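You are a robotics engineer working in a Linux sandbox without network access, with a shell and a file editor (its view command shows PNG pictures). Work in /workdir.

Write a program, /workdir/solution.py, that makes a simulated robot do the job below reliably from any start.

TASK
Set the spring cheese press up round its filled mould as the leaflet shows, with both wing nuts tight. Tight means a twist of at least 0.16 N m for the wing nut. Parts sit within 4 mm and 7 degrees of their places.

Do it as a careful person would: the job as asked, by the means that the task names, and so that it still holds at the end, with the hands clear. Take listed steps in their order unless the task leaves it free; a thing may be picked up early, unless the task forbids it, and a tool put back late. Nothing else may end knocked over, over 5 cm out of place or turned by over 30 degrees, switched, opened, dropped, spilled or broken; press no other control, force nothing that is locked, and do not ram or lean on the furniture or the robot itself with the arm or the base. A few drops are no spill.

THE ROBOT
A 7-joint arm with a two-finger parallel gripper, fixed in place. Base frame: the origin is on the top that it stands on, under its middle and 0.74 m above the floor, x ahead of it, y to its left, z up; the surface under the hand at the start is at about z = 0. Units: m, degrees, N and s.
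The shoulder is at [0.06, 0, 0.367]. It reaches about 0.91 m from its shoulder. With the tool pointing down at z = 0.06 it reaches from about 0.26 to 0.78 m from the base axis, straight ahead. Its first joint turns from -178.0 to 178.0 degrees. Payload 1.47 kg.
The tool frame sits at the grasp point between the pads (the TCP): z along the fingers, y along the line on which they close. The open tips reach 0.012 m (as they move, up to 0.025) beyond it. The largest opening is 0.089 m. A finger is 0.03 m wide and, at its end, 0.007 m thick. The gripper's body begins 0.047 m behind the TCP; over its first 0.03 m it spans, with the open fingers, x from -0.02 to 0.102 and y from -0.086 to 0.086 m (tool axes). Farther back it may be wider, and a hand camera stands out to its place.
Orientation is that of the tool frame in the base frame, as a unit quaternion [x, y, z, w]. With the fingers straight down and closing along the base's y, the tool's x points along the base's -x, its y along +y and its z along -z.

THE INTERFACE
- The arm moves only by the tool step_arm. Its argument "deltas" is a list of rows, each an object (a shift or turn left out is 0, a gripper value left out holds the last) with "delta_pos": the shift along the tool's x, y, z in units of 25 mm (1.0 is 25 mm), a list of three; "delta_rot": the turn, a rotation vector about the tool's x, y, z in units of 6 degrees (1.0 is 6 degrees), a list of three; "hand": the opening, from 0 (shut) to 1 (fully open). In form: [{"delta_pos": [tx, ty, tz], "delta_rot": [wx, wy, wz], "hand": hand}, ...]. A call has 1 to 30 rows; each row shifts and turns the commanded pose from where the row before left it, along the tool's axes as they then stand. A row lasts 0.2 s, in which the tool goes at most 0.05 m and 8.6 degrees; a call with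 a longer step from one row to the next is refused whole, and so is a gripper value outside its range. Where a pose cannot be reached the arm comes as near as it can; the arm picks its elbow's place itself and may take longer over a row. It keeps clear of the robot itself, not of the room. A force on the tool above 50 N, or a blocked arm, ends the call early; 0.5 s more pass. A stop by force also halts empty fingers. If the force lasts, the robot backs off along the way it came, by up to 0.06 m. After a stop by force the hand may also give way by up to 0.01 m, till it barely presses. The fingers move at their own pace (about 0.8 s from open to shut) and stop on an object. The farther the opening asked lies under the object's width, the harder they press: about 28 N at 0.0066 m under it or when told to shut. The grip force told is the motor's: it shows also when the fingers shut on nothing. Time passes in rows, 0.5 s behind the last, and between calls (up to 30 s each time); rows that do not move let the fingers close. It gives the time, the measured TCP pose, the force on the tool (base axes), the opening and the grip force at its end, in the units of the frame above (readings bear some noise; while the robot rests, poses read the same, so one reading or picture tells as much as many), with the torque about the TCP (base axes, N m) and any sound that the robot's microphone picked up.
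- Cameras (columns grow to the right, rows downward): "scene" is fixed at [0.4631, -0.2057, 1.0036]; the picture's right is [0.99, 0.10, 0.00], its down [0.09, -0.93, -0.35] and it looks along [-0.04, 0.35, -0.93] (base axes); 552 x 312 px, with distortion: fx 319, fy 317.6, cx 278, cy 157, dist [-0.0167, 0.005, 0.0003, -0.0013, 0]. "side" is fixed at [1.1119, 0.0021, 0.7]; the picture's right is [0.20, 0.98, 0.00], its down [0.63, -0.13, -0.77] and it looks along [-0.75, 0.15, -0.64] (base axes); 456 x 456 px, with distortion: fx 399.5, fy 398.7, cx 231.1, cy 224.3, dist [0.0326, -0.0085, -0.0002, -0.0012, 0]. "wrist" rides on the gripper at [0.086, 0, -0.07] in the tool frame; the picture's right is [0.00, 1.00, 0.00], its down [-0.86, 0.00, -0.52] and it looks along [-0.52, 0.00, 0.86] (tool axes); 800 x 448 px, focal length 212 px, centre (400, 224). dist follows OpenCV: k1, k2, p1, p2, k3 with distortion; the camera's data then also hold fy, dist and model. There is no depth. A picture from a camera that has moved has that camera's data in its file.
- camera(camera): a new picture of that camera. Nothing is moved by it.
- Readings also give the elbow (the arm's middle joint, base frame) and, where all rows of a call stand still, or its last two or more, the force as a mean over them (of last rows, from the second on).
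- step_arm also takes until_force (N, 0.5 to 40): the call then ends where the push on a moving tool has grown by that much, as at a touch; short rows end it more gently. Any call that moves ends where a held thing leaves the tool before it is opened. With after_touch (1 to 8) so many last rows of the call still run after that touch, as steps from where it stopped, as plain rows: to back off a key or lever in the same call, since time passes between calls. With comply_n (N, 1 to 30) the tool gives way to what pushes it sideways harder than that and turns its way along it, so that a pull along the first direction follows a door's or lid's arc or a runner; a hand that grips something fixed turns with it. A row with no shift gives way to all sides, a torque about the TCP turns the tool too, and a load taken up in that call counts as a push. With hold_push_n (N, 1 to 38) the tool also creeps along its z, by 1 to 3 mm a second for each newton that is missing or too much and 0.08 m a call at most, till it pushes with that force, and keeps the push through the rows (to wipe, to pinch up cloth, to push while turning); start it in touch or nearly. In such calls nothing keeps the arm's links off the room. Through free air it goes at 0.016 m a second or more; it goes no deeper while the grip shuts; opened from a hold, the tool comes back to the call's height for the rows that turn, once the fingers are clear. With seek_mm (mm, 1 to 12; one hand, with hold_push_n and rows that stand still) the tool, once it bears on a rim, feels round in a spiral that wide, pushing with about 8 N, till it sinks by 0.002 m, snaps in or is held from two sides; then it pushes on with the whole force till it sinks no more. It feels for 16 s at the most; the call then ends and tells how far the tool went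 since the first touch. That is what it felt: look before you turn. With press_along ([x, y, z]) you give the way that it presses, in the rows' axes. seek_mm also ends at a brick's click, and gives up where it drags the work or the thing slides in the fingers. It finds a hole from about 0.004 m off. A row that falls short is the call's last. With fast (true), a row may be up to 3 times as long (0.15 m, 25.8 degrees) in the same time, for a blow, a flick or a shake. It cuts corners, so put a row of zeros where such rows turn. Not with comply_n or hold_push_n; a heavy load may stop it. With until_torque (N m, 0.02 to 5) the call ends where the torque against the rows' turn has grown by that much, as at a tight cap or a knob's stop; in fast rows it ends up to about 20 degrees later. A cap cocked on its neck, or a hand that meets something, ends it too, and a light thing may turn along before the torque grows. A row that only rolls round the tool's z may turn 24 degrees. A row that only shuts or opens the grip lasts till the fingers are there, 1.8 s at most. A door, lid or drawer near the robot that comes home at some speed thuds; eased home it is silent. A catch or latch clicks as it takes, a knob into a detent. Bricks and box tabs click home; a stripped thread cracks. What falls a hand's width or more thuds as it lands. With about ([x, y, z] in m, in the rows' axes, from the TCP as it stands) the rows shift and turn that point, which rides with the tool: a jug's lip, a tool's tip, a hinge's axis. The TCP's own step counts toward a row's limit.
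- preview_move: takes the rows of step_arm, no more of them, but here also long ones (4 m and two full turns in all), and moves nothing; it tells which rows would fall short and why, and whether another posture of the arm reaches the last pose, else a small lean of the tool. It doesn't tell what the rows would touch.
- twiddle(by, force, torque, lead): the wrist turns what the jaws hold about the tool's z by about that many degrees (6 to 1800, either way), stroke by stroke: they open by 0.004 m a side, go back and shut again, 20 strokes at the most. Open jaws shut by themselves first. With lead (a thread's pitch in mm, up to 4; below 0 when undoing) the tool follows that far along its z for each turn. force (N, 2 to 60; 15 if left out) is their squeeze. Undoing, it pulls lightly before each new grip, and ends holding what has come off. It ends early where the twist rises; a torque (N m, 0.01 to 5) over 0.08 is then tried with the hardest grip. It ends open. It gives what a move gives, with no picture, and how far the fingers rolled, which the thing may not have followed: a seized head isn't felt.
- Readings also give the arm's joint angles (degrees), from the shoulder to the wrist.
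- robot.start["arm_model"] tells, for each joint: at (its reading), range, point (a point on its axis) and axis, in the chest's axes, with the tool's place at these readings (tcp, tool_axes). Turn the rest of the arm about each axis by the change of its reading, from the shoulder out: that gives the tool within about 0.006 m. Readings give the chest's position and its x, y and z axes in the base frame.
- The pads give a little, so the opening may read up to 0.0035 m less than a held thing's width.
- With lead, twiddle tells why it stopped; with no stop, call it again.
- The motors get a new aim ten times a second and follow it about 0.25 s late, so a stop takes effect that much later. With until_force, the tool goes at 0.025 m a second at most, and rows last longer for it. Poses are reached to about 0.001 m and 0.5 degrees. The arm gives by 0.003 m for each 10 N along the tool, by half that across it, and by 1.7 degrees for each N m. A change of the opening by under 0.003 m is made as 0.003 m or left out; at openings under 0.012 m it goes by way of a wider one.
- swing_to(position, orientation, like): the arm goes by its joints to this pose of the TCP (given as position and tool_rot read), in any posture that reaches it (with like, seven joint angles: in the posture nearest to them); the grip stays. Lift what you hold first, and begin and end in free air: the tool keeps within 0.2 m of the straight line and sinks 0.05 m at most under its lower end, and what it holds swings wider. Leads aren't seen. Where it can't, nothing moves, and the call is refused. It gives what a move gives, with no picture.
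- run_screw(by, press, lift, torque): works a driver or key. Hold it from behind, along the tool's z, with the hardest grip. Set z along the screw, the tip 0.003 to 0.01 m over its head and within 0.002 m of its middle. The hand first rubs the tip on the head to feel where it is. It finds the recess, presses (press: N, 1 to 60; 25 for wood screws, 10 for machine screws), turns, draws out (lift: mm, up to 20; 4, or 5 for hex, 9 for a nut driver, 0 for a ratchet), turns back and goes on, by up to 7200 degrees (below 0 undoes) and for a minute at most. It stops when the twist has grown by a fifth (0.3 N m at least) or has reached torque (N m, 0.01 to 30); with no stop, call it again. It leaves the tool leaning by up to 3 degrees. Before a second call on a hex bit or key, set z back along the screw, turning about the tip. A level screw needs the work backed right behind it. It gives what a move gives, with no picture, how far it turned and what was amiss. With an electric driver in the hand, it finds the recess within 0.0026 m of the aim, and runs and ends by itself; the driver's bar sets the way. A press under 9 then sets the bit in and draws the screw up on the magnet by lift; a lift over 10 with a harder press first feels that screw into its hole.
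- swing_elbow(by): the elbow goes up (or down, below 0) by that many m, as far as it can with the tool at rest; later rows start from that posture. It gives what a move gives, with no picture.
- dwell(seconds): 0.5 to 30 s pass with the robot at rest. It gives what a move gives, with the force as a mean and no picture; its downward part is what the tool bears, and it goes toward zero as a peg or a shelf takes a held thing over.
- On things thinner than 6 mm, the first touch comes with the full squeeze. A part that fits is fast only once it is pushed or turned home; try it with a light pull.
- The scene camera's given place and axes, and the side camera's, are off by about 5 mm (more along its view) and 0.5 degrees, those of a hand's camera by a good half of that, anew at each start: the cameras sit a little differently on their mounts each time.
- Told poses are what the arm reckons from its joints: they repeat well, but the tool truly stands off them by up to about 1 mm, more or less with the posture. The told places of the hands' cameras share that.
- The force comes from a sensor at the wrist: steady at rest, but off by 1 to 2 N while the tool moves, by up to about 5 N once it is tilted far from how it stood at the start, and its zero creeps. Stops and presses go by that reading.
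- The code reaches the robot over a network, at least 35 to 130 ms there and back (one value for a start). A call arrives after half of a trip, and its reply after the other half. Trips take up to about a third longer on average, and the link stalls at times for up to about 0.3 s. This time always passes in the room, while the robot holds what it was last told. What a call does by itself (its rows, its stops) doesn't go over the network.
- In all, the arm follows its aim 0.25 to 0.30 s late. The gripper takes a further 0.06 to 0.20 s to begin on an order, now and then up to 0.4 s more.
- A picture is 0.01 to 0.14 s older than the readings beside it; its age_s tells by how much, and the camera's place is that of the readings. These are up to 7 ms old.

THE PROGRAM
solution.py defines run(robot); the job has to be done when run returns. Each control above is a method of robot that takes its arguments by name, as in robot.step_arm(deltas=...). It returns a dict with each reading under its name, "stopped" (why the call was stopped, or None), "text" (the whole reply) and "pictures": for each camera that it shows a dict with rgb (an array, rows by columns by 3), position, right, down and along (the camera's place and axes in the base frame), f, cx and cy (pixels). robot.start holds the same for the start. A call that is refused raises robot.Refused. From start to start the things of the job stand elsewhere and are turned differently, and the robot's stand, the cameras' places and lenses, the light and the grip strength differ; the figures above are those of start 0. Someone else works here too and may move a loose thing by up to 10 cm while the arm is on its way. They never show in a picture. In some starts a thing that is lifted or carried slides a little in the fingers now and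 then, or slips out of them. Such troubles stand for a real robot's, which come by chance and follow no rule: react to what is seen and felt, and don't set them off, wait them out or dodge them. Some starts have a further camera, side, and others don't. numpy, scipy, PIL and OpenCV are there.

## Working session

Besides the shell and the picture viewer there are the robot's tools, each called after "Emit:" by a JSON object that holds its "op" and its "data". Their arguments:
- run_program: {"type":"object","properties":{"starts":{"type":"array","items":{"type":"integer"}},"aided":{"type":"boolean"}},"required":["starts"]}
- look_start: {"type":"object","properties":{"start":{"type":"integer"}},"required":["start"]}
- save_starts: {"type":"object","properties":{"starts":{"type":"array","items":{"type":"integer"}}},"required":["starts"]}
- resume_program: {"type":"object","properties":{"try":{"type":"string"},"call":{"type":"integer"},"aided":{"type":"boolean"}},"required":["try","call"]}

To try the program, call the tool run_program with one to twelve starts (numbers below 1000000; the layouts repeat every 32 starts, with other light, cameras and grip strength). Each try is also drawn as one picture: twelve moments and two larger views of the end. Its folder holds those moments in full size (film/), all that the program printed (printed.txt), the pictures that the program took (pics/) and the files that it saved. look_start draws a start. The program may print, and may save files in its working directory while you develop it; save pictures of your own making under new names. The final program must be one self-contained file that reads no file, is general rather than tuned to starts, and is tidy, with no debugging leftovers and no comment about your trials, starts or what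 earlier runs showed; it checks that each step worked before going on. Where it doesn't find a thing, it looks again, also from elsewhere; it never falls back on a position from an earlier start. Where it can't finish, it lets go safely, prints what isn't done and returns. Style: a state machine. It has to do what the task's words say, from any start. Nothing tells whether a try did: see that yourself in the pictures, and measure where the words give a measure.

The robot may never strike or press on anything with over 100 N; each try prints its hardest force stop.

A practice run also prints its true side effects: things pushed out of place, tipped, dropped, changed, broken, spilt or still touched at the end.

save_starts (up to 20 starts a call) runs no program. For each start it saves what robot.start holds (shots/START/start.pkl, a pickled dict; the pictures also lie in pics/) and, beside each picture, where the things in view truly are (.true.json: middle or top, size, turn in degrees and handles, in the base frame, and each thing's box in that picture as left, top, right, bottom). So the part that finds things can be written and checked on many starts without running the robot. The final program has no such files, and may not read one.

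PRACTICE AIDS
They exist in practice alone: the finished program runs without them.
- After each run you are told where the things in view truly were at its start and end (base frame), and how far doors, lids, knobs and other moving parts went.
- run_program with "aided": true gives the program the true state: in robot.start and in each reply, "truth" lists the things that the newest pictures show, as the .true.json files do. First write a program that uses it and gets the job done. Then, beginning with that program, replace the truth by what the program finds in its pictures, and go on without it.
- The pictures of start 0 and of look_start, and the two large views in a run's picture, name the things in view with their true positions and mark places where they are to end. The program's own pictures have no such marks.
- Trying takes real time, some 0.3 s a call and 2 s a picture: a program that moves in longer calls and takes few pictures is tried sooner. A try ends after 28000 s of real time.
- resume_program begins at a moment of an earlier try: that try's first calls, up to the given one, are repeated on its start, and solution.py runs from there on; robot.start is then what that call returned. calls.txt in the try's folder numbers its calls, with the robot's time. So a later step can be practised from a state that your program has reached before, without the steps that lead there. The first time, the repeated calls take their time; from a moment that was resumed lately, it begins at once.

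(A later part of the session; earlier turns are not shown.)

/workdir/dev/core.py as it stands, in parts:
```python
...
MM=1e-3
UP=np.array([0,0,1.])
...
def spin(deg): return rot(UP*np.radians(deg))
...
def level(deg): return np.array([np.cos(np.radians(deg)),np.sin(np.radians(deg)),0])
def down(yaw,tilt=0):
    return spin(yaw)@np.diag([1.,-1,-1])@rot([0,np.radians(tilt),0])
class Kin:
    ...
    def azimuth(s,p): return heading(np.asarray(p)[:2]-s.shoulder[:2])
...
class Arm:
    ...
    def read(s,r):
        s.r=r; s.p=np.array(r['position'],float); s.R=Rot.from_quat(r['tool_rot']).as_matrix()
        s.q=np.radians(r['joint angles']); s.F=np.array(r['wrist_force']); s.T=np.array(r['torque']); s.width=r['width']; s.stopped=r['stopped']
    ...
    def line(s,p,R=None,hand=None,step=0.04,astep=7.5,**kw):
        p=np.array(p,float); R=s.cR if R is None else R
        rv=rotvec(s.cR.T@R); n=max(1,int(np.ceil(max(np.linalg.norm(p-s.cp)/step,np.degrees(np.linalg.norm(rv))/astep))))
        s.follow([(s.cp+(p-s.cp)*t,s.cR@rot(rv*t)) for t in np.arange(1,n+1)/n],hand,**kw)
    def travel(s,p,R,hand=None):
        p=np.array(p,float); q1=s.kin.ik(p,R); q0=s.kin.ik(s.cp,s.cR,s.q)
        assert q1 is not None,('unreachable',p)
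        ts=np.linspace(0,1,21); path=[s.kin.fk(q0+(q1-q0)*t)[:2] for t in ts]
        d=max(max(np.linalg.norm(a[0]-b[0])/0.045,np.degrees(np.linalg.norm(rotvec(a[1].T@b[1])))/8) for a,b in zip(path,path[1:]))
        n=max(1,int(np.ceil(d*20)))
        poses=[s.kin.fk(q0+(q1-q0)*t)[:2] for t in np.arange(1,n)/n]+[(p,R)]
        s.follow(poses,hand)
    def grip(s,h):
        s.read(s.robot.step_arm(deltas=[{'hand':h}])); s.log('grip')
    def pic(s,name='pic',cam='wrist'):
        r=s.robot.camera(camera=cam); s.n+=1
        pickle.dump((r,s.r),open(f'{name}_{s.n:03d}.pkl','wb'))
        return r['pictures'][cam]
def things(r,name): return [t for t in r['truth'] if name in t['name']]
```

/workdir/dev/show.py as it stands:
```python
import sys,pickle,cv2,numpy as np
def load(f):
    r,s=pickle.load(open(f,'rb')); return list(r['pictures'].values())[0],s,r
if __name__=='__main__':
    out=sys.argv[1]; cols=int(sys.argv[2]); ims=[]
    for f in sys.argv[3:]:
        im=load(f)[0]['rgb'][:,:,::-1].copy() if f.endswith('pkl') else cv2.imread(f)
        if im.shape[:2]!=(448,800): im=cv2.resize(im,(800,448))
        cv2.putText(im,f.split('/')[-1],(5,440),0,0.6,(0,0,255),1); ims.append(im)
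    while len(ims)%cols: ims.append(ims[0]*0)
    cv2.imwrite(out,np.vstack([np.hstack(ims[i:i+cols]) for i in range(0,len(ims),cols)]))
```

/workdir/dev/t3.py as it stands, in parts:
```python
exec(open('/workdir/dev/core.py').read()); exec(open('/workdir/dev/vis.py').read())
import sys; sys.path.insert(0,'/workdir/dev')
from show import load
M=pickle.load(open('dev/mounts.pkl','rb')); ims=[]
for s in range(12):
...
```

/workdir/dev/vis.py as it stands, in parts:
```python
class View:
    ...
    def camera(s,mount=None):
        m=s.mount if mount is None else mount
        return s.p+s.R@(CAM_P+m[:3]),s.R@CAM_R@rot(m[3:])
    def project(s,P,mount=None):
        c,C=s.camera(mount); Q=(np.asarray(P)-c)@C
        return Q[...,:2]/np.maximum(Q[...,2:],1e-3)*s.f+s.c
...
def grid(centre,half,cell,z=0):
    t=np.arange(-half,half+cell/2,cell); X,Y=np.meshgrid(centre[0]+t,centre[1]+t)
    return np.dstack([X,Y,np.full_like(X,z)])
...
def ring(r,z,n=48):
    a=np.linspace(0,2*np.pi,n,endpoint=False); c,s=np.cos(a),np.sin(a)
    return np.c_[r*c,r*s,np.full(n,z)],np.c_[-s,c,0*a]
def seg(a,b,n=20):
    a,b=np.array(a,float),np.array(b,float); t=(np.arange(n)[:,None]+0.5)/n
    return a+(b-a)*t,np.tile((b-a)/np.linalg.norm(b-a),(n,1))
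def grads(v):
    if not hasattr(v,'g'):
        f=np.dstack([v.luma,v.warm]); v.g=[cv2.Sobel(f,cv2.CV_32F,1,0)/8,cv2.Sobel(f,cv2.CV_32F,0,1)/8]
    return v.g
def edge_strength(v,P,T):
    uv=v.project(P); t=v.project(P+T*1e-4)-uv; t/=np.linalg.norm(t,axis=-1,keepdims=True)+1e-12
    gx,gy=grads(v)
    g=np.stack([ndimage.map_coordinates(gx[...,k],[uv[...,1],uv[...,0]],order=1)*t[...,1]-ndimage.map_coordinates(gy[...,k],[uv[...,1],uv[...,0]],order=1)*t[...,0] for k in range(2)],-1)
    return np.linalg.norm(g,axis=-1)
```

View /workdir/dev/v.png

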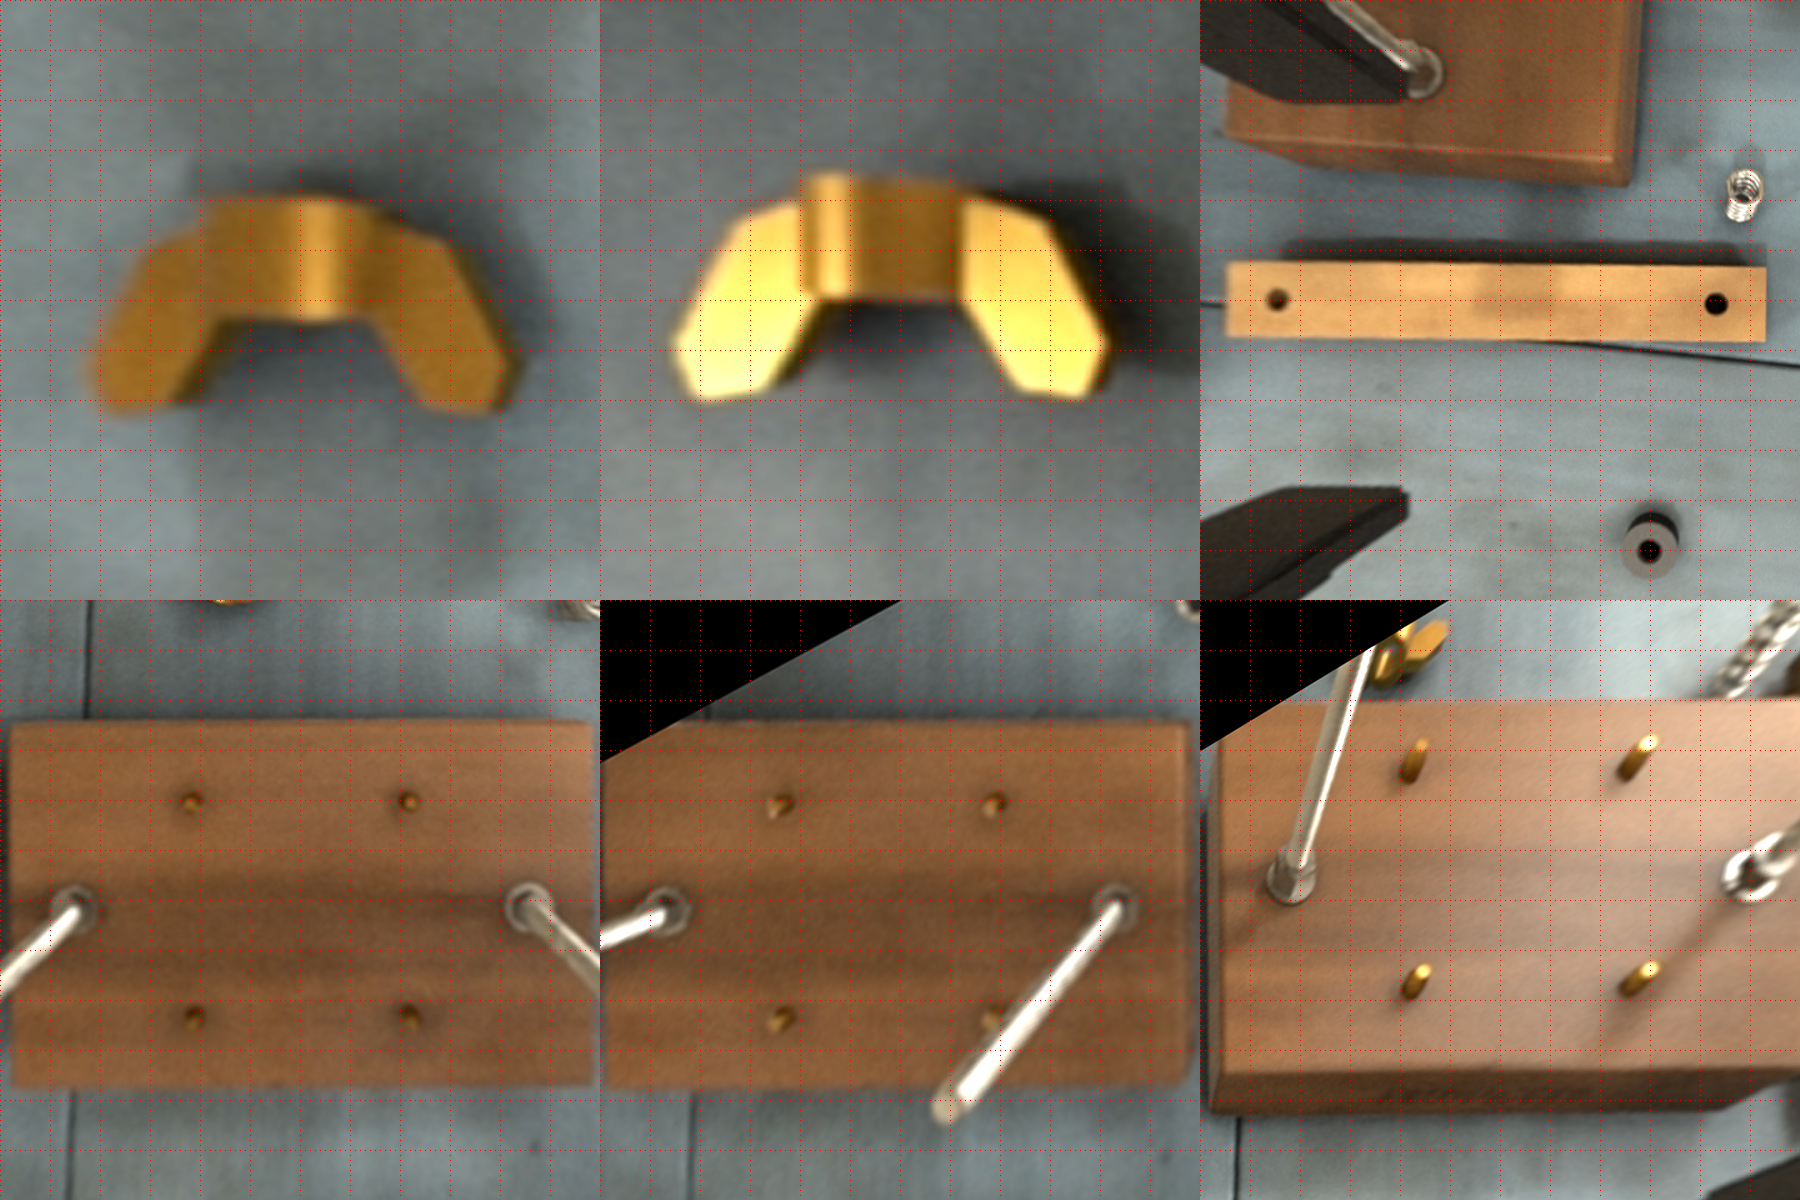

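```bash
cd /workdir; python3 - <<'E'
s=open('dev/vis.py').read()
s=s[:s.index('def grads(v)')]
s+='''
def grads(v):
    if not hasattr(v,'g'):
        f=cv2.GaussianBlur(v.rgb.astype(np.float32),(0,0),0.6); n=cv2.GaussianBlur(f.mean(2),(0,0),6)[...,None]+25
        v.g=[cv2.Sobel(f,cv2.CV_32F,1,0)/(8*n),cv2.Sobel(f,cv2.CV_32F,0,1)/(8*n)]
    return v.g
def bil(img,uv):
    x=np.clip(uv[...,0],0,img.shape[1]-1.001); y=np.clip(uv[...,1],0,img.shape[0]-1.001)
    i=y.astype(int); j=x.astype(int); a=(y-i); b=(x-j)
    if img.ndim==3: a=a[...,None]; b=b[...,None]
    return (img[i,j]*(1-b)+img[i,j+1]*b)*(1-a)+(img[i+1,j]*(1-b)+img[i+1,j+1]*b)*a
def edge_strength(v,P,T):
    uv=v.project(P); t=v.project(P+T*1e-4)-uv; t/=np.linalg.norm(t,axis=-1,keepdims=True)+1e-12
    gx,gy=grads(v)
    return np.linalg.norm(bil(gx,uv)*t[...,1:]-bil(gy,uv)*t[...,:1],axis=-1)
def cat(*xs): return np.vstack([x[0] for x in xs]),np.vstack([x[1] for x in xs])
def flanks(eye,r,z0,z1,n=20,at=(0,0)):
    e=eye[:2]-at; a=np.arctan2(e[1],e[0]); b=np.arccos(min(1,r/np.hypot(*e)))
    return cat(*[seg((at[0]+r*np.cos(a+k*b),at[1]+r*np.sin(a+k*b),z0),(at[0]+r*np.cos(a+k*b),at[1]+r*np.sin(a+k*b),z1),n) for k in (-1,1)])
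def near_arc(eye,r,z,n=48):
    P,T=ring(r,z,n); k=((eye-P)[:,:2]*P[:,:2]).sum(1)>0
    return P[k],T[k]
def maxi(f,x0,step,tries=6):
    rng=np.random.default_rng(0); best=None; n=len(x0)
    for k in range(tries):
        x=np.array(x0,float)+rng.normal(size=n)*step*(k>0)
        r=optimize.minimize(lambda x:-f(x),x,method='Nelder-Mead',options=dict(initial_simplex=x+np.vstack([np.zeros(n),np.eye(n)*step]),xatol=0.02,fatol=1e-5,maxfev=1500))
        if best is None or r.fun<best.fun: best=r
    return best.x.round(2),round(-best.fun,3)
'''
open('dev/vis.py','w').write(s)
E
cat > dev/t4.py <<'E'
exec(open('/workdir/dev/core.py').read()); exec(open('/workdir/dev/vis.py').read())
import sys; sys.path.insert(0,'/workdir/dev')
from show import load
M=pickle.load(open('dev/mounts.pkl','rb'))[0]
L=lambda n: View(load(f'runs/005_start0/{n}.pkl')[0],M)
def fit(label,names,model,x0,step=0.6):
    V=[L(n) for n in names.split()]
    def f(x):
        x=x*MM; c=np.array([x[0],x[1],0]); tot=0
        for v in V:
            P,T=model(v.camera()[0]-c,*x[2:]); tot+=np.sqrt(edge_strength(v,P+c,T)+1e-3).mean()
        return tot/len(V)
    print(label,*maxi(f,x0,step))
fit('dish r,ri','dish_005 dish_006',lambda e,r,ri:cat(ring(r,.02),ring(ri,.02),near_arc(e,r,0)),[192.5,119,54,51])
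fit('mould','mould_007 mould_008',lambda e,r,ri:cat(ring(r,.072),ring(ri,.072),near_arc(e,r,0)),[135,368.5,42,39])
fit('follower','follower_009 follower_010',lambda e,r,h,rk:cat(ring(r,h),ring(rk,.044),near_arc(e,r,0),flanks(e,rk,h,.044)),[654.5,249.5,38,12,17])
fit('collar','collar_015 collar_016',lambda e,r,ri:cat(ring(r,.009),ring(ri,.009),near_arc(e,r,0)),[468.5,45.5,12,4.7])
fit('barhole','bar_011',lambda e,r:ring(r,.018),[486,153,4.8])
def base(e,yaw,h):
    c=[(.115,.072,h),(-.115,.072,h),(-.115,-.072,h),(.115,-.072,h)]; P,T=cat(*[seg(c[i],c[i-1]) for i in range(4)]); R=spin(yaw/MM); return P@R.T,T@R.T
fit('base','base_003 base_004 high_001 base_002 mould_007 mould_008',base,[367,312,-88,28])
for c in ((370,224),(364,400)):
    fit('rod','base_003 base_004 high_001 base_002',lambda e,r,h:cat(flanks(e,r,.06,h-.005,40),ring(r,h,24)),[*c,4,193],0.5)
fit('peg','mould_007 mould_008 bar_012',lambda e,r,h:cat(flanks(e,r,.03,h-.002,10),ring(r,h,16)),[322.5,353.5,3.5,40],1)
def rect(n,c,half,z,cell,yaw=0):
    v=L(n); G=(grid((0,0),half,cell,z))@spin(yaw).T+[c[0],c[1],0]
    im=cv2.remap(v.rgb,v.project(G).astype(np.float32),None,cv2.INTER_CUBIC)[::-1,:,::-1]; im=np.clip(im*1.5,0,255).astype(np.uint8).copy()
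    im[::50,::5]=(0,0,255); im[::5,::50]=(0,0,255); return im[:600,:600]
cv2.imwrite('dev/v.png',np.hstack([rect('dish_006',(0.193,0.119),0.06,0.02,2e-4),rect('mould_008',(0.135,0.369),0.06,0.072,2e-4),cv2.resize(L('base_004').rgb[190:270,355:435,::-1],(600,600),interpolation=cv2.INTER_CUBIC)]))
E
python3 dev/t4.py
```

```text
dish r,ri [192.16 119.18  54.11  50.67] 0.417
mould [135.33 368.36  42.02  38.55] 0.546
follower [653.56 249.77  37.7   11.7   17.  ] 0.234
collar [468.38  45.13  11.76   4.38] 0.497
barhole [485.02 152.51   4.41] 0.709
base [366.84 310.82 -87.66  30.74] 0.359
rod [368.45 223.35   3.19 190.97] 0.486
rod [361.78 400.03   3.75 190.78] 0.456
peg [322.93 350.08   2.42  39.85] 0.429
```

View /workdir/dev/v.png

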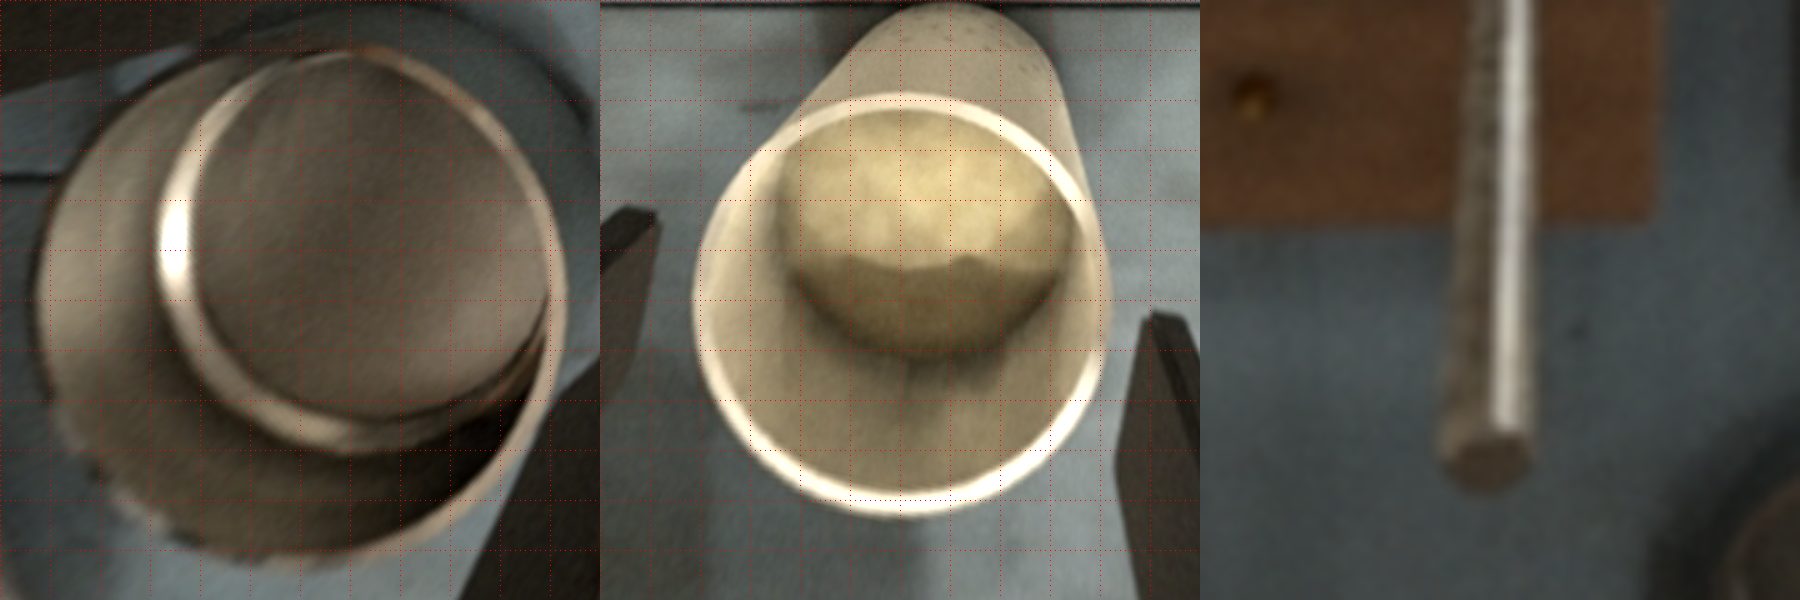

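```bash
cd /workdir; cat >> dev/core.py <<'E'
def tip(w): return np.interp(w,[0,0.022,0.045,0.067,0.089],[0.0242,0.025,0.0233,0.019,0.012])
def note(*a): open('log.txt','a').write(' '.join(map(str,a))+'\n')
def tr(a,name):
    r=a.robot.camera(camera='scene')
    for t in things(r,name): note('   TRUTH',t['name'],t['centre'],t['yaw'],t['tilt'],t['foot_top_z'])
    return things(r,name)
def via(a,p,R,h=0.30,hand=None):
    p=np.array(p,float)
    if a.cp[2]<h-0.005: a.line([a.cp[0],a.cp[1],h])
    a.travel([p[0],p[1],h],R,hand); a.line(p)
def touch(a,z,f=3,step=0.002): a.line([a.cp[0],a.cp[1],z],step=step,until_force=f)
E
cat dev/core.py > solution.py; cat >> solution.py <<'E'
def run(robot):
    a=Arm(robot); k=a.kin
    for yaw,h in ((11,1),(11,0.2),(101,0.2),(-79,1)):
        a.travel([0.72,0.08,0.36],down(yaw-22,0),h/1.0); a.pic('hand','side')
    B=np.array([0.3669,0.3116,0]); Y=-87.8
    # dish
    d=np.array([0.1925,0.119,0]); az=k.azimuth(d); yaw=az+90
    R=down(yaw); g=d+0.052*level(az); off=R.T@(g-d)
    via(a,g+UP*0.09,R,hand=0.3); a.pic('dish')
    a.line(g+UP*(0.008+0.025)); a.pic('dish'); a.grip(0); a.pic('dish')
    a.line(g+UP*0.08); a.pic('dish'); tr(a,'dish')
    R=down(Y+180); g=B+R@off
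    via(a,g+UP*0.12,R); a.pic('dish'); tr(a,'dish')
    a.line(g+UP*0.08); touch(a,0.055); a.grip(0.2); a.pic('dish'); tr(a,'dish')
    # mould
    m=np.array([0.1353,0.3686,0]); R=down(k.azimuth(m))
    via(a,m+UP*0.10,R,hand=1); a.line(m+UP*0.055); a.pic('mould'); a.grip(0.8)
    a.line(m+UP*0.10); a.pic('mould')
    R=down(Y+135)
    via(a,B+UP*0.13,R); a.pic('mould'); tr(a,'mould'); touch(a,0.08); a.grip(1); tr(a,'mould')
    a.line([a.cp[0],a.cp[1],0.3])
    f=np.array(tr(a,'follower')[0]['centre'])*[1,1,0]; R=down(k.azimuth(f))
    via(a,f+UP*0.10,R,hand=0.7,h=0.27);  f=np.array(tr(a,'follower')[0]['centre'])*[1,1,0]; a.line(f+UP*0.10); a.pic('foll')
    a.line(f+UP*0.05); a.grip(0.2); a.line(f+UP*0.1); a.pic('foll')
    via(a,B+UP*0.17,down(Y+135),h=0.29); a.pic('foll'); tr(a,'mould'); tr(a,'foll'); tr(a,'base')
E
```

```text
(no output)
```

Emit:
{"op": "run_program", "data": {"starts": [0], "aided": true}}

```text
start 0: the program ran to its end; ended at 89 s after 63 calls; force stops 0; side effects: press follower is still touched; picture: runs/008_start0/film.png
truly, at the start (base frame, m): press base middle [0.367, 0.312, 0.096], turned -88.0 degrees; drip dish middle [0.193, 0.119, 0.01], turned 16.0 degrees; filled cheese mould middle [0.135, 0.369, 0.036], turned -176.0 degrees; cheese follower middle [0.628, 0.33, 0.022], turned 28.0 degrees; cross bar middle [0.399, 0.145, 0.009], turned 6.0 degrees; press spring middle [0.579, 0.409, 0.014], turned 105.0 degrees; thrust collar middle [0.469, 0.046, 0.005], turned -141.0 degrees; press spring middle [0.493, 0.198, 0.014], turned -140.0 degrees; thrust collar middle [0.698, 0.19, 0.005], turned -28.0 degrees; wing nut middle [0.567, 0.064, 0.008], turned -16.0 degrees; wing nut middle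 [0.499, 0.351, 0.008], turned 73.0 degrees; cheese press leaflet middle [0.431, 0.562, 0.133], turned 0.0 degrees
truly, at the end (base frame, m): press base middle [0.367, 0.312, 0.096], turned -88.0 degrees; drip dish middle [0.368, 0.311, 0.042], turned -23.0 degrees; filled cheese mould middle [0.367, 0.312, 0.071], turned 153.0 degrees; cheese follower middle [0.367, 0.313, 0.141], turned 41.0 degrees; cross bar middle [0.399, 0.145, 0.009], turned 6.0 degrees; press spring middle [0.579, 0.409, 0.014], turned 105.0 degrees; thrust collar middle [0.469, 0.046, 0.005], turned -141.0 degrees; press spring middle [0.493, 0.198, 0.014], turned -140.0 degrees; thrust collar middle [0.698, 0.19, 0.005], turned -28.0 degrees; wing nut middle [0.567, 0.064, 0.008], turned -16.0 degrees; wing nut middle [0.499, 0.351, 0.008], turned 73.0 degrees; cheese press leaflet middle [0.431, 0.562, 0.133], turned 0.0 degrees
```

```bash
cd /workdir/runs/008_start0; cut -c1-250 log.txt | sed 's/err \[[^]]*\] \[[^]]*\]//; s/  */ /g'; python3 - <<'E'
import sys,cv2,numpy as np,glob
sys.path.insert(0,'/workdir/dev')
from show import load
cv2.imwrite('/workdir/dev/v.png',np.hstack([cv2.resize(load(f)[0]['rgb'][0:290,130:330,::-1],None,fx=2.4,fy=2.4,interpolation=cv2.INTER_CUBIC) for f in sorted(glob.glob('hand*'))]))
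E
```

```text
5.4 move p [0.7196 0.0802 0.3599] F [-0.1 0.6 0.1] T [-0.09 -0.01 0. ] w 0.0889 0.0 [ 18. 47. -26. 45. 19. 90. 11.] 
6.9 move p [0.7197 0.0795 0.3596] F [0.1 0.5 0.1] T [-0.1 0.02 0.01] w 0.0179 0.0 [ 18. 47. -26. 46. 19. 90. 11.] 
10.1 move p [0.7201 0.0797 0.3592] F [-0.1 0.1 -0.1] T [-0.03 -0.01 0.01] w 0.0179 0.0 [ 13. 46. -14. 46. 10. 90. -76.] 
15.4 move p [0.7201 0.0795 0.3595] F [0. 0.4 0. ] T [-0.08 0.01 0. ] w 0.0885 0.0 [ 23. 50. -40. 45. 29. 92. 98.] 
23.3 move p [0.2313 0.1534 0.2991] F [-0.3 0. -0.2] T [-0.01 -0.05 0.01] w 0.0262 0.0 [ 60. -53. -15. 161. -13. 71. -78.] 
25.1 move p [0.2317 0.1535 0.0895] F [0.5 0.4 0.1] T [-0.07 0.06 -0.01] w 0.0262 0.1 [ 62. -5. -26. 176. -15. 9. -80.] 
26.6 move p [0.2318 0.1533 0.0319] F [-0.1 0.6 -0.1] T [-0.09 -0.02 0.01] w 0.0262 0.0 [ 32. 20. 20. 170. 38. -11. -119.] 
27.9 grip p [0.2319 0.1535 0.0327] F [-0.1 0.9 3. ] T [-0.05 -0.07 0.01] w 0.0049 26.6 [ 32. 19. 20. 170. 38. -11. -119.] 
31.0 move p [0.232 0.1528 0.0792] F [ 0.4 0.3 -1.7] T [0. 0.01 0.01] w 0.0049 27.1 [ 87. 24. -60. 155. -119. -24. 18.] 
 TRUTH drip dish [0.195, 0.118, 0.056] 17.0 1 [0.045, 0.067]
32.9 move p [0.231 0.1533 0.299 ] F [-0.1 0.5 -1.4] T [-0.05 -0.06 0.01] w 0.0049 26.5 [ 150. 32. -129. 140. -153. -64. 52.] 
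38.0 move p [0.4192 0.3132 0.3007] F [-0.2 0.3 -1.1] T [-0.06 -0.09 0. ] w 0.0049 25.9 [ 80. 55. -78. 81. -127. -86. 92.] 
39.6 move p [0.4197 0.3136 0.1194] F [ 0.3 0.1 -1.5] T [-0.03 -0.01 -0.01] w 0.0049 26.3 [ 78. 65. -65. 93. -116. -66. 84.] 
 TRUTH drip dish [0.368, 0.31, 0.096] -23.0 1 [0.085, 0.107]
40.5 move p [0.4198 0.3134 0.08 ] F [ 0.5 -0.1 -1.2] T [0.02 0.03 0. ] w 0.0049 26.1 [ 76. 68. -62. 93. -113. -63. 83.] 
43.1 move p [0.4198 0.3144 0.0652] F [-0.3 0.5 0.2] T [-0.08 -0.01 -0.02] w 0.0049 26.4 [ 76. 69. -61. 92. -112. -62. 83.] stopped in row 10: the force on the tool changed by as much as was asked; the commanded po
44.1 grip p [0.4198 0.3143 0.0651] F [-0.2 0.3 -0.1] T [-0.05 -0.02 0.01] w 0.0179 0.1 [ 76. 69. -61. 92. -112. -62. 83.] 
 TRUTH drip dish [0.368, 0.311, 0.042] -23.0 0 [0.032, 0.052]
46.1 move p [0.4189 0.3136 0.3004] F [ 0.1 0.2 -0.5] T [-0.04 0. 0.01] w 0.0179 0.1 [ 79. 54. -76. 81. -128. -85. 93.] 
53.0 move p [0.1346 0.3683 0.3002] F [ 0.2 -0.1 -0.4] T [-0.01 0.03 -0.01] w 0.0885 0.1 [ 80. -16. -2. 138. -0. 58. 1.] 
54.6 move p [0.1348 0.3693 0.1004] F [ 0.1 0. -0.3] T [ 0. 0.02 -0.01] w 0.0885 0.0 [ 78. 12. 0. 148. -0. 20. 0.] 
55.6 move p [0.1349 0.3692 0.055 ] F [-0.2 0.3 -0.4] T [-0.05 -0.02 0. ] w 0.0885 0.0 [ 80. 21. -1. 147. 2. 12. -1.] 
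56.7 grip p [0.1348 0.3692 0.0551] F [ 0.2 0.2 -0.5] T [ 0.04 0.08 -0.02] w 0.0832 27.7 [ 80. 21. -1. 147. 2. 12. -1.] 
57.9 move p [0.1351 0.3688 0.1 ] F [ 0. 0.1 -4.4] T [-0.03 0.01 0. ] w 0.0832 27.4 [ 80. 12. -2. 148. 1. 19. -0.] 
60.3 move p [0.135 0.37 0.3003] F [ 0.1 0.2 -4.3] T [-0.03 0.02 0. ] w 0.0832 27.5 [ 81. -16. -2. 138. -1. 58. 1.] 
63.0 move p [0.3658 0.3117 0.2999] F [ 0.2 0.1 -4.4] T [-0.02 0.02 -0.01] w 0.0832 28.0 [ 62. -5. -16. 127. -1. 58. -0.] 
65.3 move p [0.3666 0.3114 0.1296] F [ 0.2 0.3 -4.6] T [-0.07 0.04 0.01] w 0.0832 27.7 [ 63. 16. -17. 136. 9. 30. -8.] 
 TRUTH filled cheese mould [0.366, 0.311, 0.111] 153.0 0 [0.075, 0.147]
70.5 move p [0.3673 0.3118 0.09 ] F [ 0. 0.3 -3.1] T [-0.03 -0.05 0.01] w 0.0832 28.0 [ 61. 22. -14. 135. 13. 24. -11.] stopped in row 22: the force on the tool changed by as much as was asked; the commanded pose now 
71.7 grip p [0.3673 0.3118 0.09 ] F [-0.4 0. 0. ] T [-0.02 -0.07 0. ] w 0.0889 0.0 [ 61. 22. -14. 135. 13. 24. -11.] 
 TRUTH filled cheese mould [0.367, 0.312, 0.071] 153.0 0 [0.035, 0.107]
73.7 move p [0.3661 0.3114 0.2998] F [ 0.1 0. -0.4] T [0. 0.03 0. ] w 0.0889 0.1 [ 62. -5. -16. 127. -2. 58. -0.] 
 TRUTH cheese follower [0.628, 0.33, 0.022] 28.0 0 [0.0, 0.044]
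76.0 move p [0.6271 0.3289 0.2698] F [-0.4 0. -0.9] T [-0.02 -0.05 0. ] w 0.0619 0.0 [ 43. 42. -20. 68. 14. 72. -7.] 
77.8 move p [0.6274 0.3297 0.0999] F [ 0. -0.1 -0.4] T [0. 0.01 0.01] w 0.0619 0.1 [ 43. 54. -18. 76. 18. 53. -10.] 
 TRUTH cheese follower [0.628, 0.33, 0.022] 28.0 0 [0.0, 0.044]
78.7 move p [0.6273 0.3299 0.1003] F [0.1 0.1 0. ] T [-0.03 0.02 0.01] w 0.0619 0.1 [ 43. 54. -18. 76. 18. 53. -10.] 
80.5 move p [0.6265 0.3294 0.05 ] F [-0.4 0.1 -0.3] T [-0.02 -0.04 0. ] w 0.0619 0.0 [ 42. 60. -16. 75. 19. 48. -10.] 
82.0 grip p [0.6267 0.3295 0.0503] F [-0.4 -0.2 0. ] T [ 0.01 -0.06 0. ] w 0.0334 28.2 [ 42. 60. -16. 75. 19. 48. -10.] 
83.1 move p [0.6271 0.3292 0.0999] F [-0.1 0.4 -0.9] T [-0.06 -0.01 0. ] w 0.0334 28.2 [ 42. 54. -17. 76. 18. 52. -10.] 
85.0 move p [0.6263 0.3293 0.2897] F [ 0. 0. -0.9] T [-0.01 0. 0.01] w 0.0334 27.2 [ 43. 42. -21. 66. 14. 75. -7.] 
87.0 move p [0.3652 0.3112 0.2893] F [-0.1 0.4 -0.8] T [-0.08 -0.02 0.01] w 0.0331 27.8 [ 59. -4. -13. 128. -1. 56. -1.] 
88.2 move p [0.3657 0.3105 0.1697] F [ 0.1 -0.1 -0.7] T [0. 0.03 0.01] w 0.0331 27.4 [ 58. 9. -12. 135. 3. 36. -4.] 
 TRUTH filled cheese mould [0.367, 0.312, 0.071] 153.0 0 [0.035, 0.107]
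 TRUTH cheese follower [0.367, 0.313, 0.141] 41.0 0 [0.119, 0.163]
 TRUTH press base [0.367, 0.312, 0.096] -88.0 0 [0.0, 0.193]
```

View /workdir/dev/v.png

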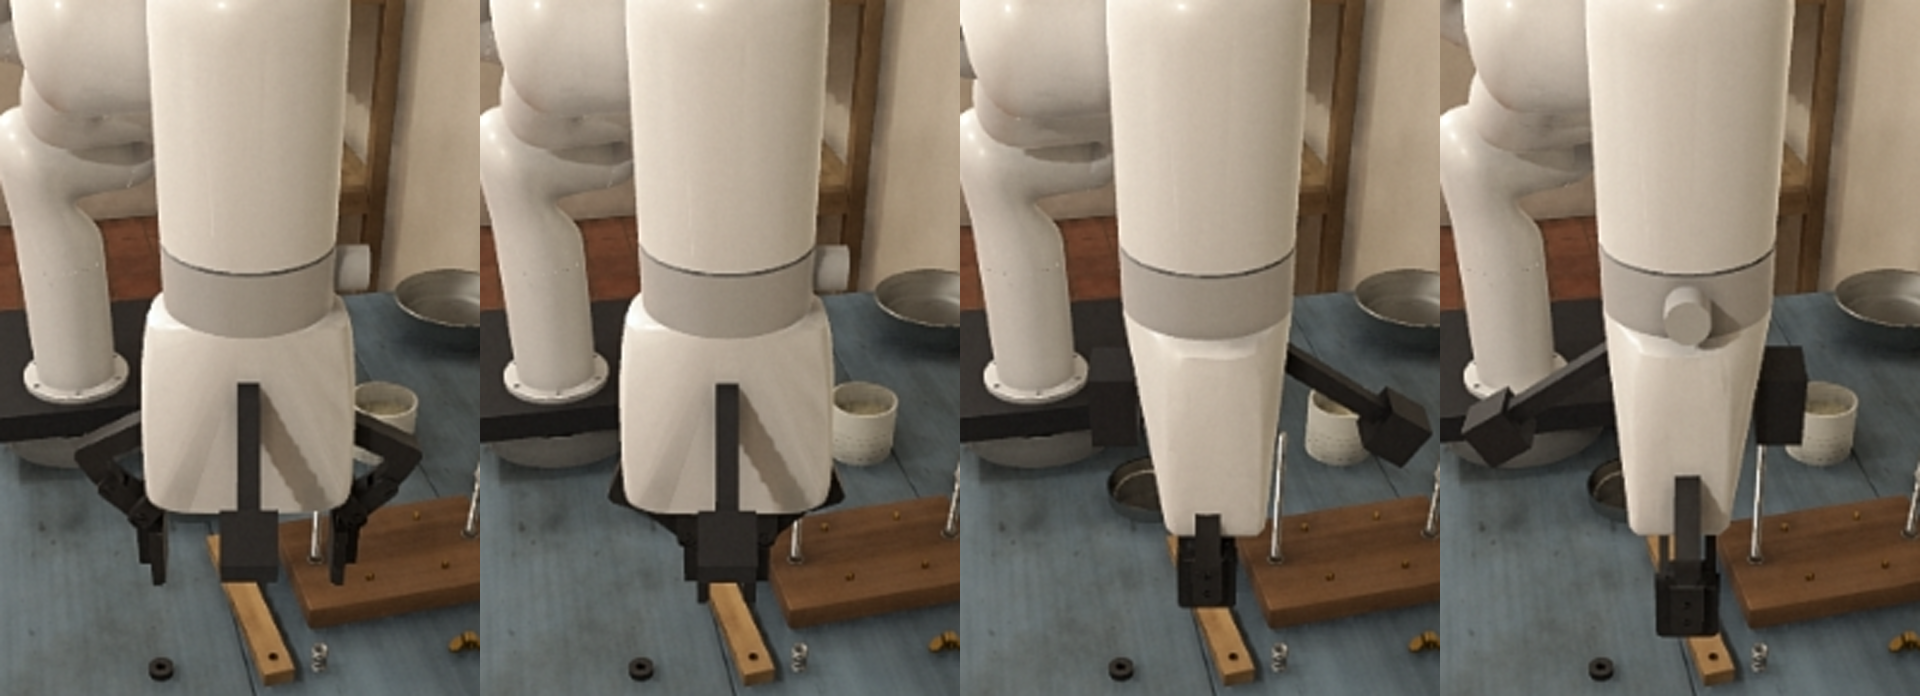

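```bash
cd /workdir; ls; ls dev runs; cat dev/core.py
```

```text
dev
pics
runs
shots
solution.py
start0
dev:
common.py
core.py
crop.py
kin.py
mounts.pkl
s0.png
s1.png
sheet.py
show.py
t1.py
t2.py
t3.py
t4.py
truth.py
v.png
v2.png
v3.png
vis.py

runs:
002_start1
004_start0
005_start0
006_start0
007_start0
007_start1
007_start10
007_start11
007_start2
007_start3
007_start4
007_start5
007_start6
007_start7
007_start8
007_start9
008_start0
import numpy as np, cv2, pickle, time
from scipy.spatial.transform import Rotation as Rot
from scipy import ndimage, optimize
np.set_printoptions(precision=4,suppress=True,linewidth=200)
MM=1e-3
UP=np.array([0,0,1.])
def rot(v): return cv2.Rodrigues(np.asarray(v,float))[0]
def rotvec(R): return Rot.from_matrix(R).as_rotvec()
def spin(deg): return rot(UP*np.radians(deg))
def heading(v): return np.degrees(np.arctan2(v[1],v[0]))
def wrap(d,period=360): return (d+period/2)%period-period/2
def level(deg): return np.array([np.cos(np.radians(deg)),np.sin(np.radians(deg)),0])
def down(yaw,tilt=0):
    return spin(yaw)@np.diag([1.,-1,-1])@rot([0,np.radians(tilt),0])
class Kin:
    def __init__(s,start):
        m=start['arm_model']; chest=np.array(start['chest position'])
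        s.at=np.radians(m['at']); s.lim=np.radians(m['range'])
        s.pt=np.array(m['point'])+chest; s.ax=np.array(m['axis']); s.ax/=np.linalg.norm(s.ax,axis=1)[:,None]
        s.tcp=np.array(m['tcp'])+chest; s.R=Rot.from_matrix(np.array(m['tool_axes']).T).as_matrix()
        s.shoulder=s.pt[1]
    def fk(s,q):
        R=np.eye(3); t=np.zeros(3); P=[];A=[]
        for pt,ax,d in zip(s.pt,s.ax,q-s.at):
            P.append(R@pt+t); A.append(R@ax)
            Q=rot(ax*d); t=t+R@(pt-Q@pt); R=R@Q
        return R@s.tcp+t,R@s.R,np.array(P),np.array(A)
    def azimuth(s,p): return heading(np.asarray(p)[:2]-s.shoulder[:2])
    def ik(s,p,R,seed=None):
        if seed is None:
            az=s.azimuth(p); seed=np.radians([az,20,0,120,0,40,wrap(az-heading(np.cross(UP,R[:,1])))])
        q=np.array(seed,float); W=np.array([1,1,.15,1,.4,1,1])
        for i in range(60):
            p1,R1,P,A=s.fk(q)
            e=np.r_[p-p1,0.2*rotvec(R@R1.T)]
            if np.linalg.norm(e)<1e-4: return q
            J=np.vstack([np.cross(A,p1-P).T,0.2*A.T])*W
            d=W*(J.T@np.linalg.solve(J@J.T+1e-5*np.eye(6),e))
            q=np.clip(q+d*min(1,0.4/np.abs(d).max()),s.lim[:,0]+0.03,s.lim[:,1]-0.03)
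        return None
CAM_P=np.array([0.086,0,-0.07]); _a=np.radians(31)
CAM_R=np.array([[0,1,0],[-np.cos(_a),0,-np.sin(_a)],[-np.sin(_a),0,np.cos(_a)]]).T
class Arm:
    def __init__(s,robot):
        s.robot=robot; s.kin=Kin(robot.start); s.read(robot.start); s.cp,s.cR=s.p.copy(),s.R.copy(); s.n=0
    def read(s,r):
        s.r=r; s.p=np.array(r['position'],float); s.R=Rot.from_quat(r['tool_rot']).as_matrix()
        s.q=np.radians(r['joint angles']); s.F=np.array(r['wrist_force']); s.T=np.array(r['torque']); s.width=r['width']; s.stopped=r['stopped']
    def rows(s,poses,hand=None):
        rows=[]; p,R=s.cp,s.cR
        for p1,R1 in poses:
            row={'delta_pos':(R.T@(p1-p)/0.025).tolist(),'delta_rot':(np.degrees(rotvec(R.T@R1))/6).tolist()}
            if hand is not None: row['hand']=hand
            rows.append(row); p,R=p1,R1
        return rows
    def follow(s,poses,hand=None,**kw):
        for i in range(0,len(poses),30):
            part=poses[i:i+30]
            s.read(s.robot.step_arm(deltas=s.rows(part,hand),**kw))
            s.cp,s.cR=part[-1]
            if s.stopped or 'hold_push_n' in kw or 'comply_n' in kw:
                s.cp,s.cR=s.p.copy(),s.R.copy(); break
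        s.log('move')
    def log(s,w):
        open("log.txt","a").write(" ".join(map(str,(f"{s.r['time_s']:.1f} {w} p",s.p,'err',np.round((s.p-s.cp)*1e3,1),np.round(np.degrees(rotvec(s.R@s.cR.T)),1),'F',s.F,'T',s.T,'w',s.width,s.r['finger_force'],np.round(np.degrees(s.q)),s.stopped or '',s.r.get("sound",""))))+"\n")
    def line(s,p,R=None,hand=None,step=0.04,astep=7.5,**kw):
        p=np.array(p,float); R=s.cR if R is None else R
        rv=rotvec(s.cR.T@R); n=max(1,int(np.ceil(max(np.linalg.norm(p-s.cp)/step,np.degrees(np.linalg.norm(rv))/astep))))
        s.follow([(s.cp+(p-s.cp)*t,s.cR@rot(rv*t)) for t in np.arange(1,n+1)/n],hand,**kw)
    def travel(s,p,R,hand=None):
        p=np.array(p,float); q1=s.kin.ik(p,R); q0=s.kin.ik(s.cp,s.cR,s.q)
        assert q1 is not None,('unreachable',p)
        ts=np.linspace(0,1,21); path=[s.kin.fk(q0+(q1-q0)*t)[:2] for t in ts]
        d=max(max(np.linalg.norm(a[0]-b[0])/0.045,np.degrees(np.linalg.norm(rotvec(a[1].T@b[1])))/8) for a,b in zip(path,path[1:]))
        n=max(1,int(np.ceil(d*20)))
        poses=[s.kin.fk(q0+(q1-q0)*t)[:2] for t in np.arange(1,n)/n]+[(p,R)]
        s.follow(poses,hand)
    def grip(s,h):
        s.read(s.robot.step_arm(deltas=[{'hand':h}])); s.log('grip')
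    def pic(s,name='pic',cam='wrist'):
        r=s.robot.camera(camera=cam); s.n+=1
        pickle.dump((r,s.r),open(f'{name}_{s.n:03d}.pkl','wb'))
        return r['pictures'][cam]
def things(r,name): return [t for t in r['truth'] if name in t['name']]
def tip(w): return np.interp(w,[0,0.022,0.045,0.067,0.089],[0.0242,0.025,0.0233,0.019,0.012])
def note(*a): open('log.txt','a').write(' '.join(map(str,a))+'\n')
def tr(a,name):
    r=a.robot.camera(camera='scene')
    for t in things(r,name): note('   TRUTH',t['name'],t['centre'],t['yaw'],t['tilt'],t['foot_top_z'])
    return things(r,name)
def via(a,p,R,h=0.30,hand=None):
    p=np.array(p,float)
    if a.cp[2]<h-0.005: a.line([a.cp[0],a.cp[1],h])
    a.travel([p[0],p[1],h],R,hand); a.line(p)
def touch(a,z,f=3,step=0.002): a.line([a.cp[0],a.cp[1],z],step=step,until_force=f)
```

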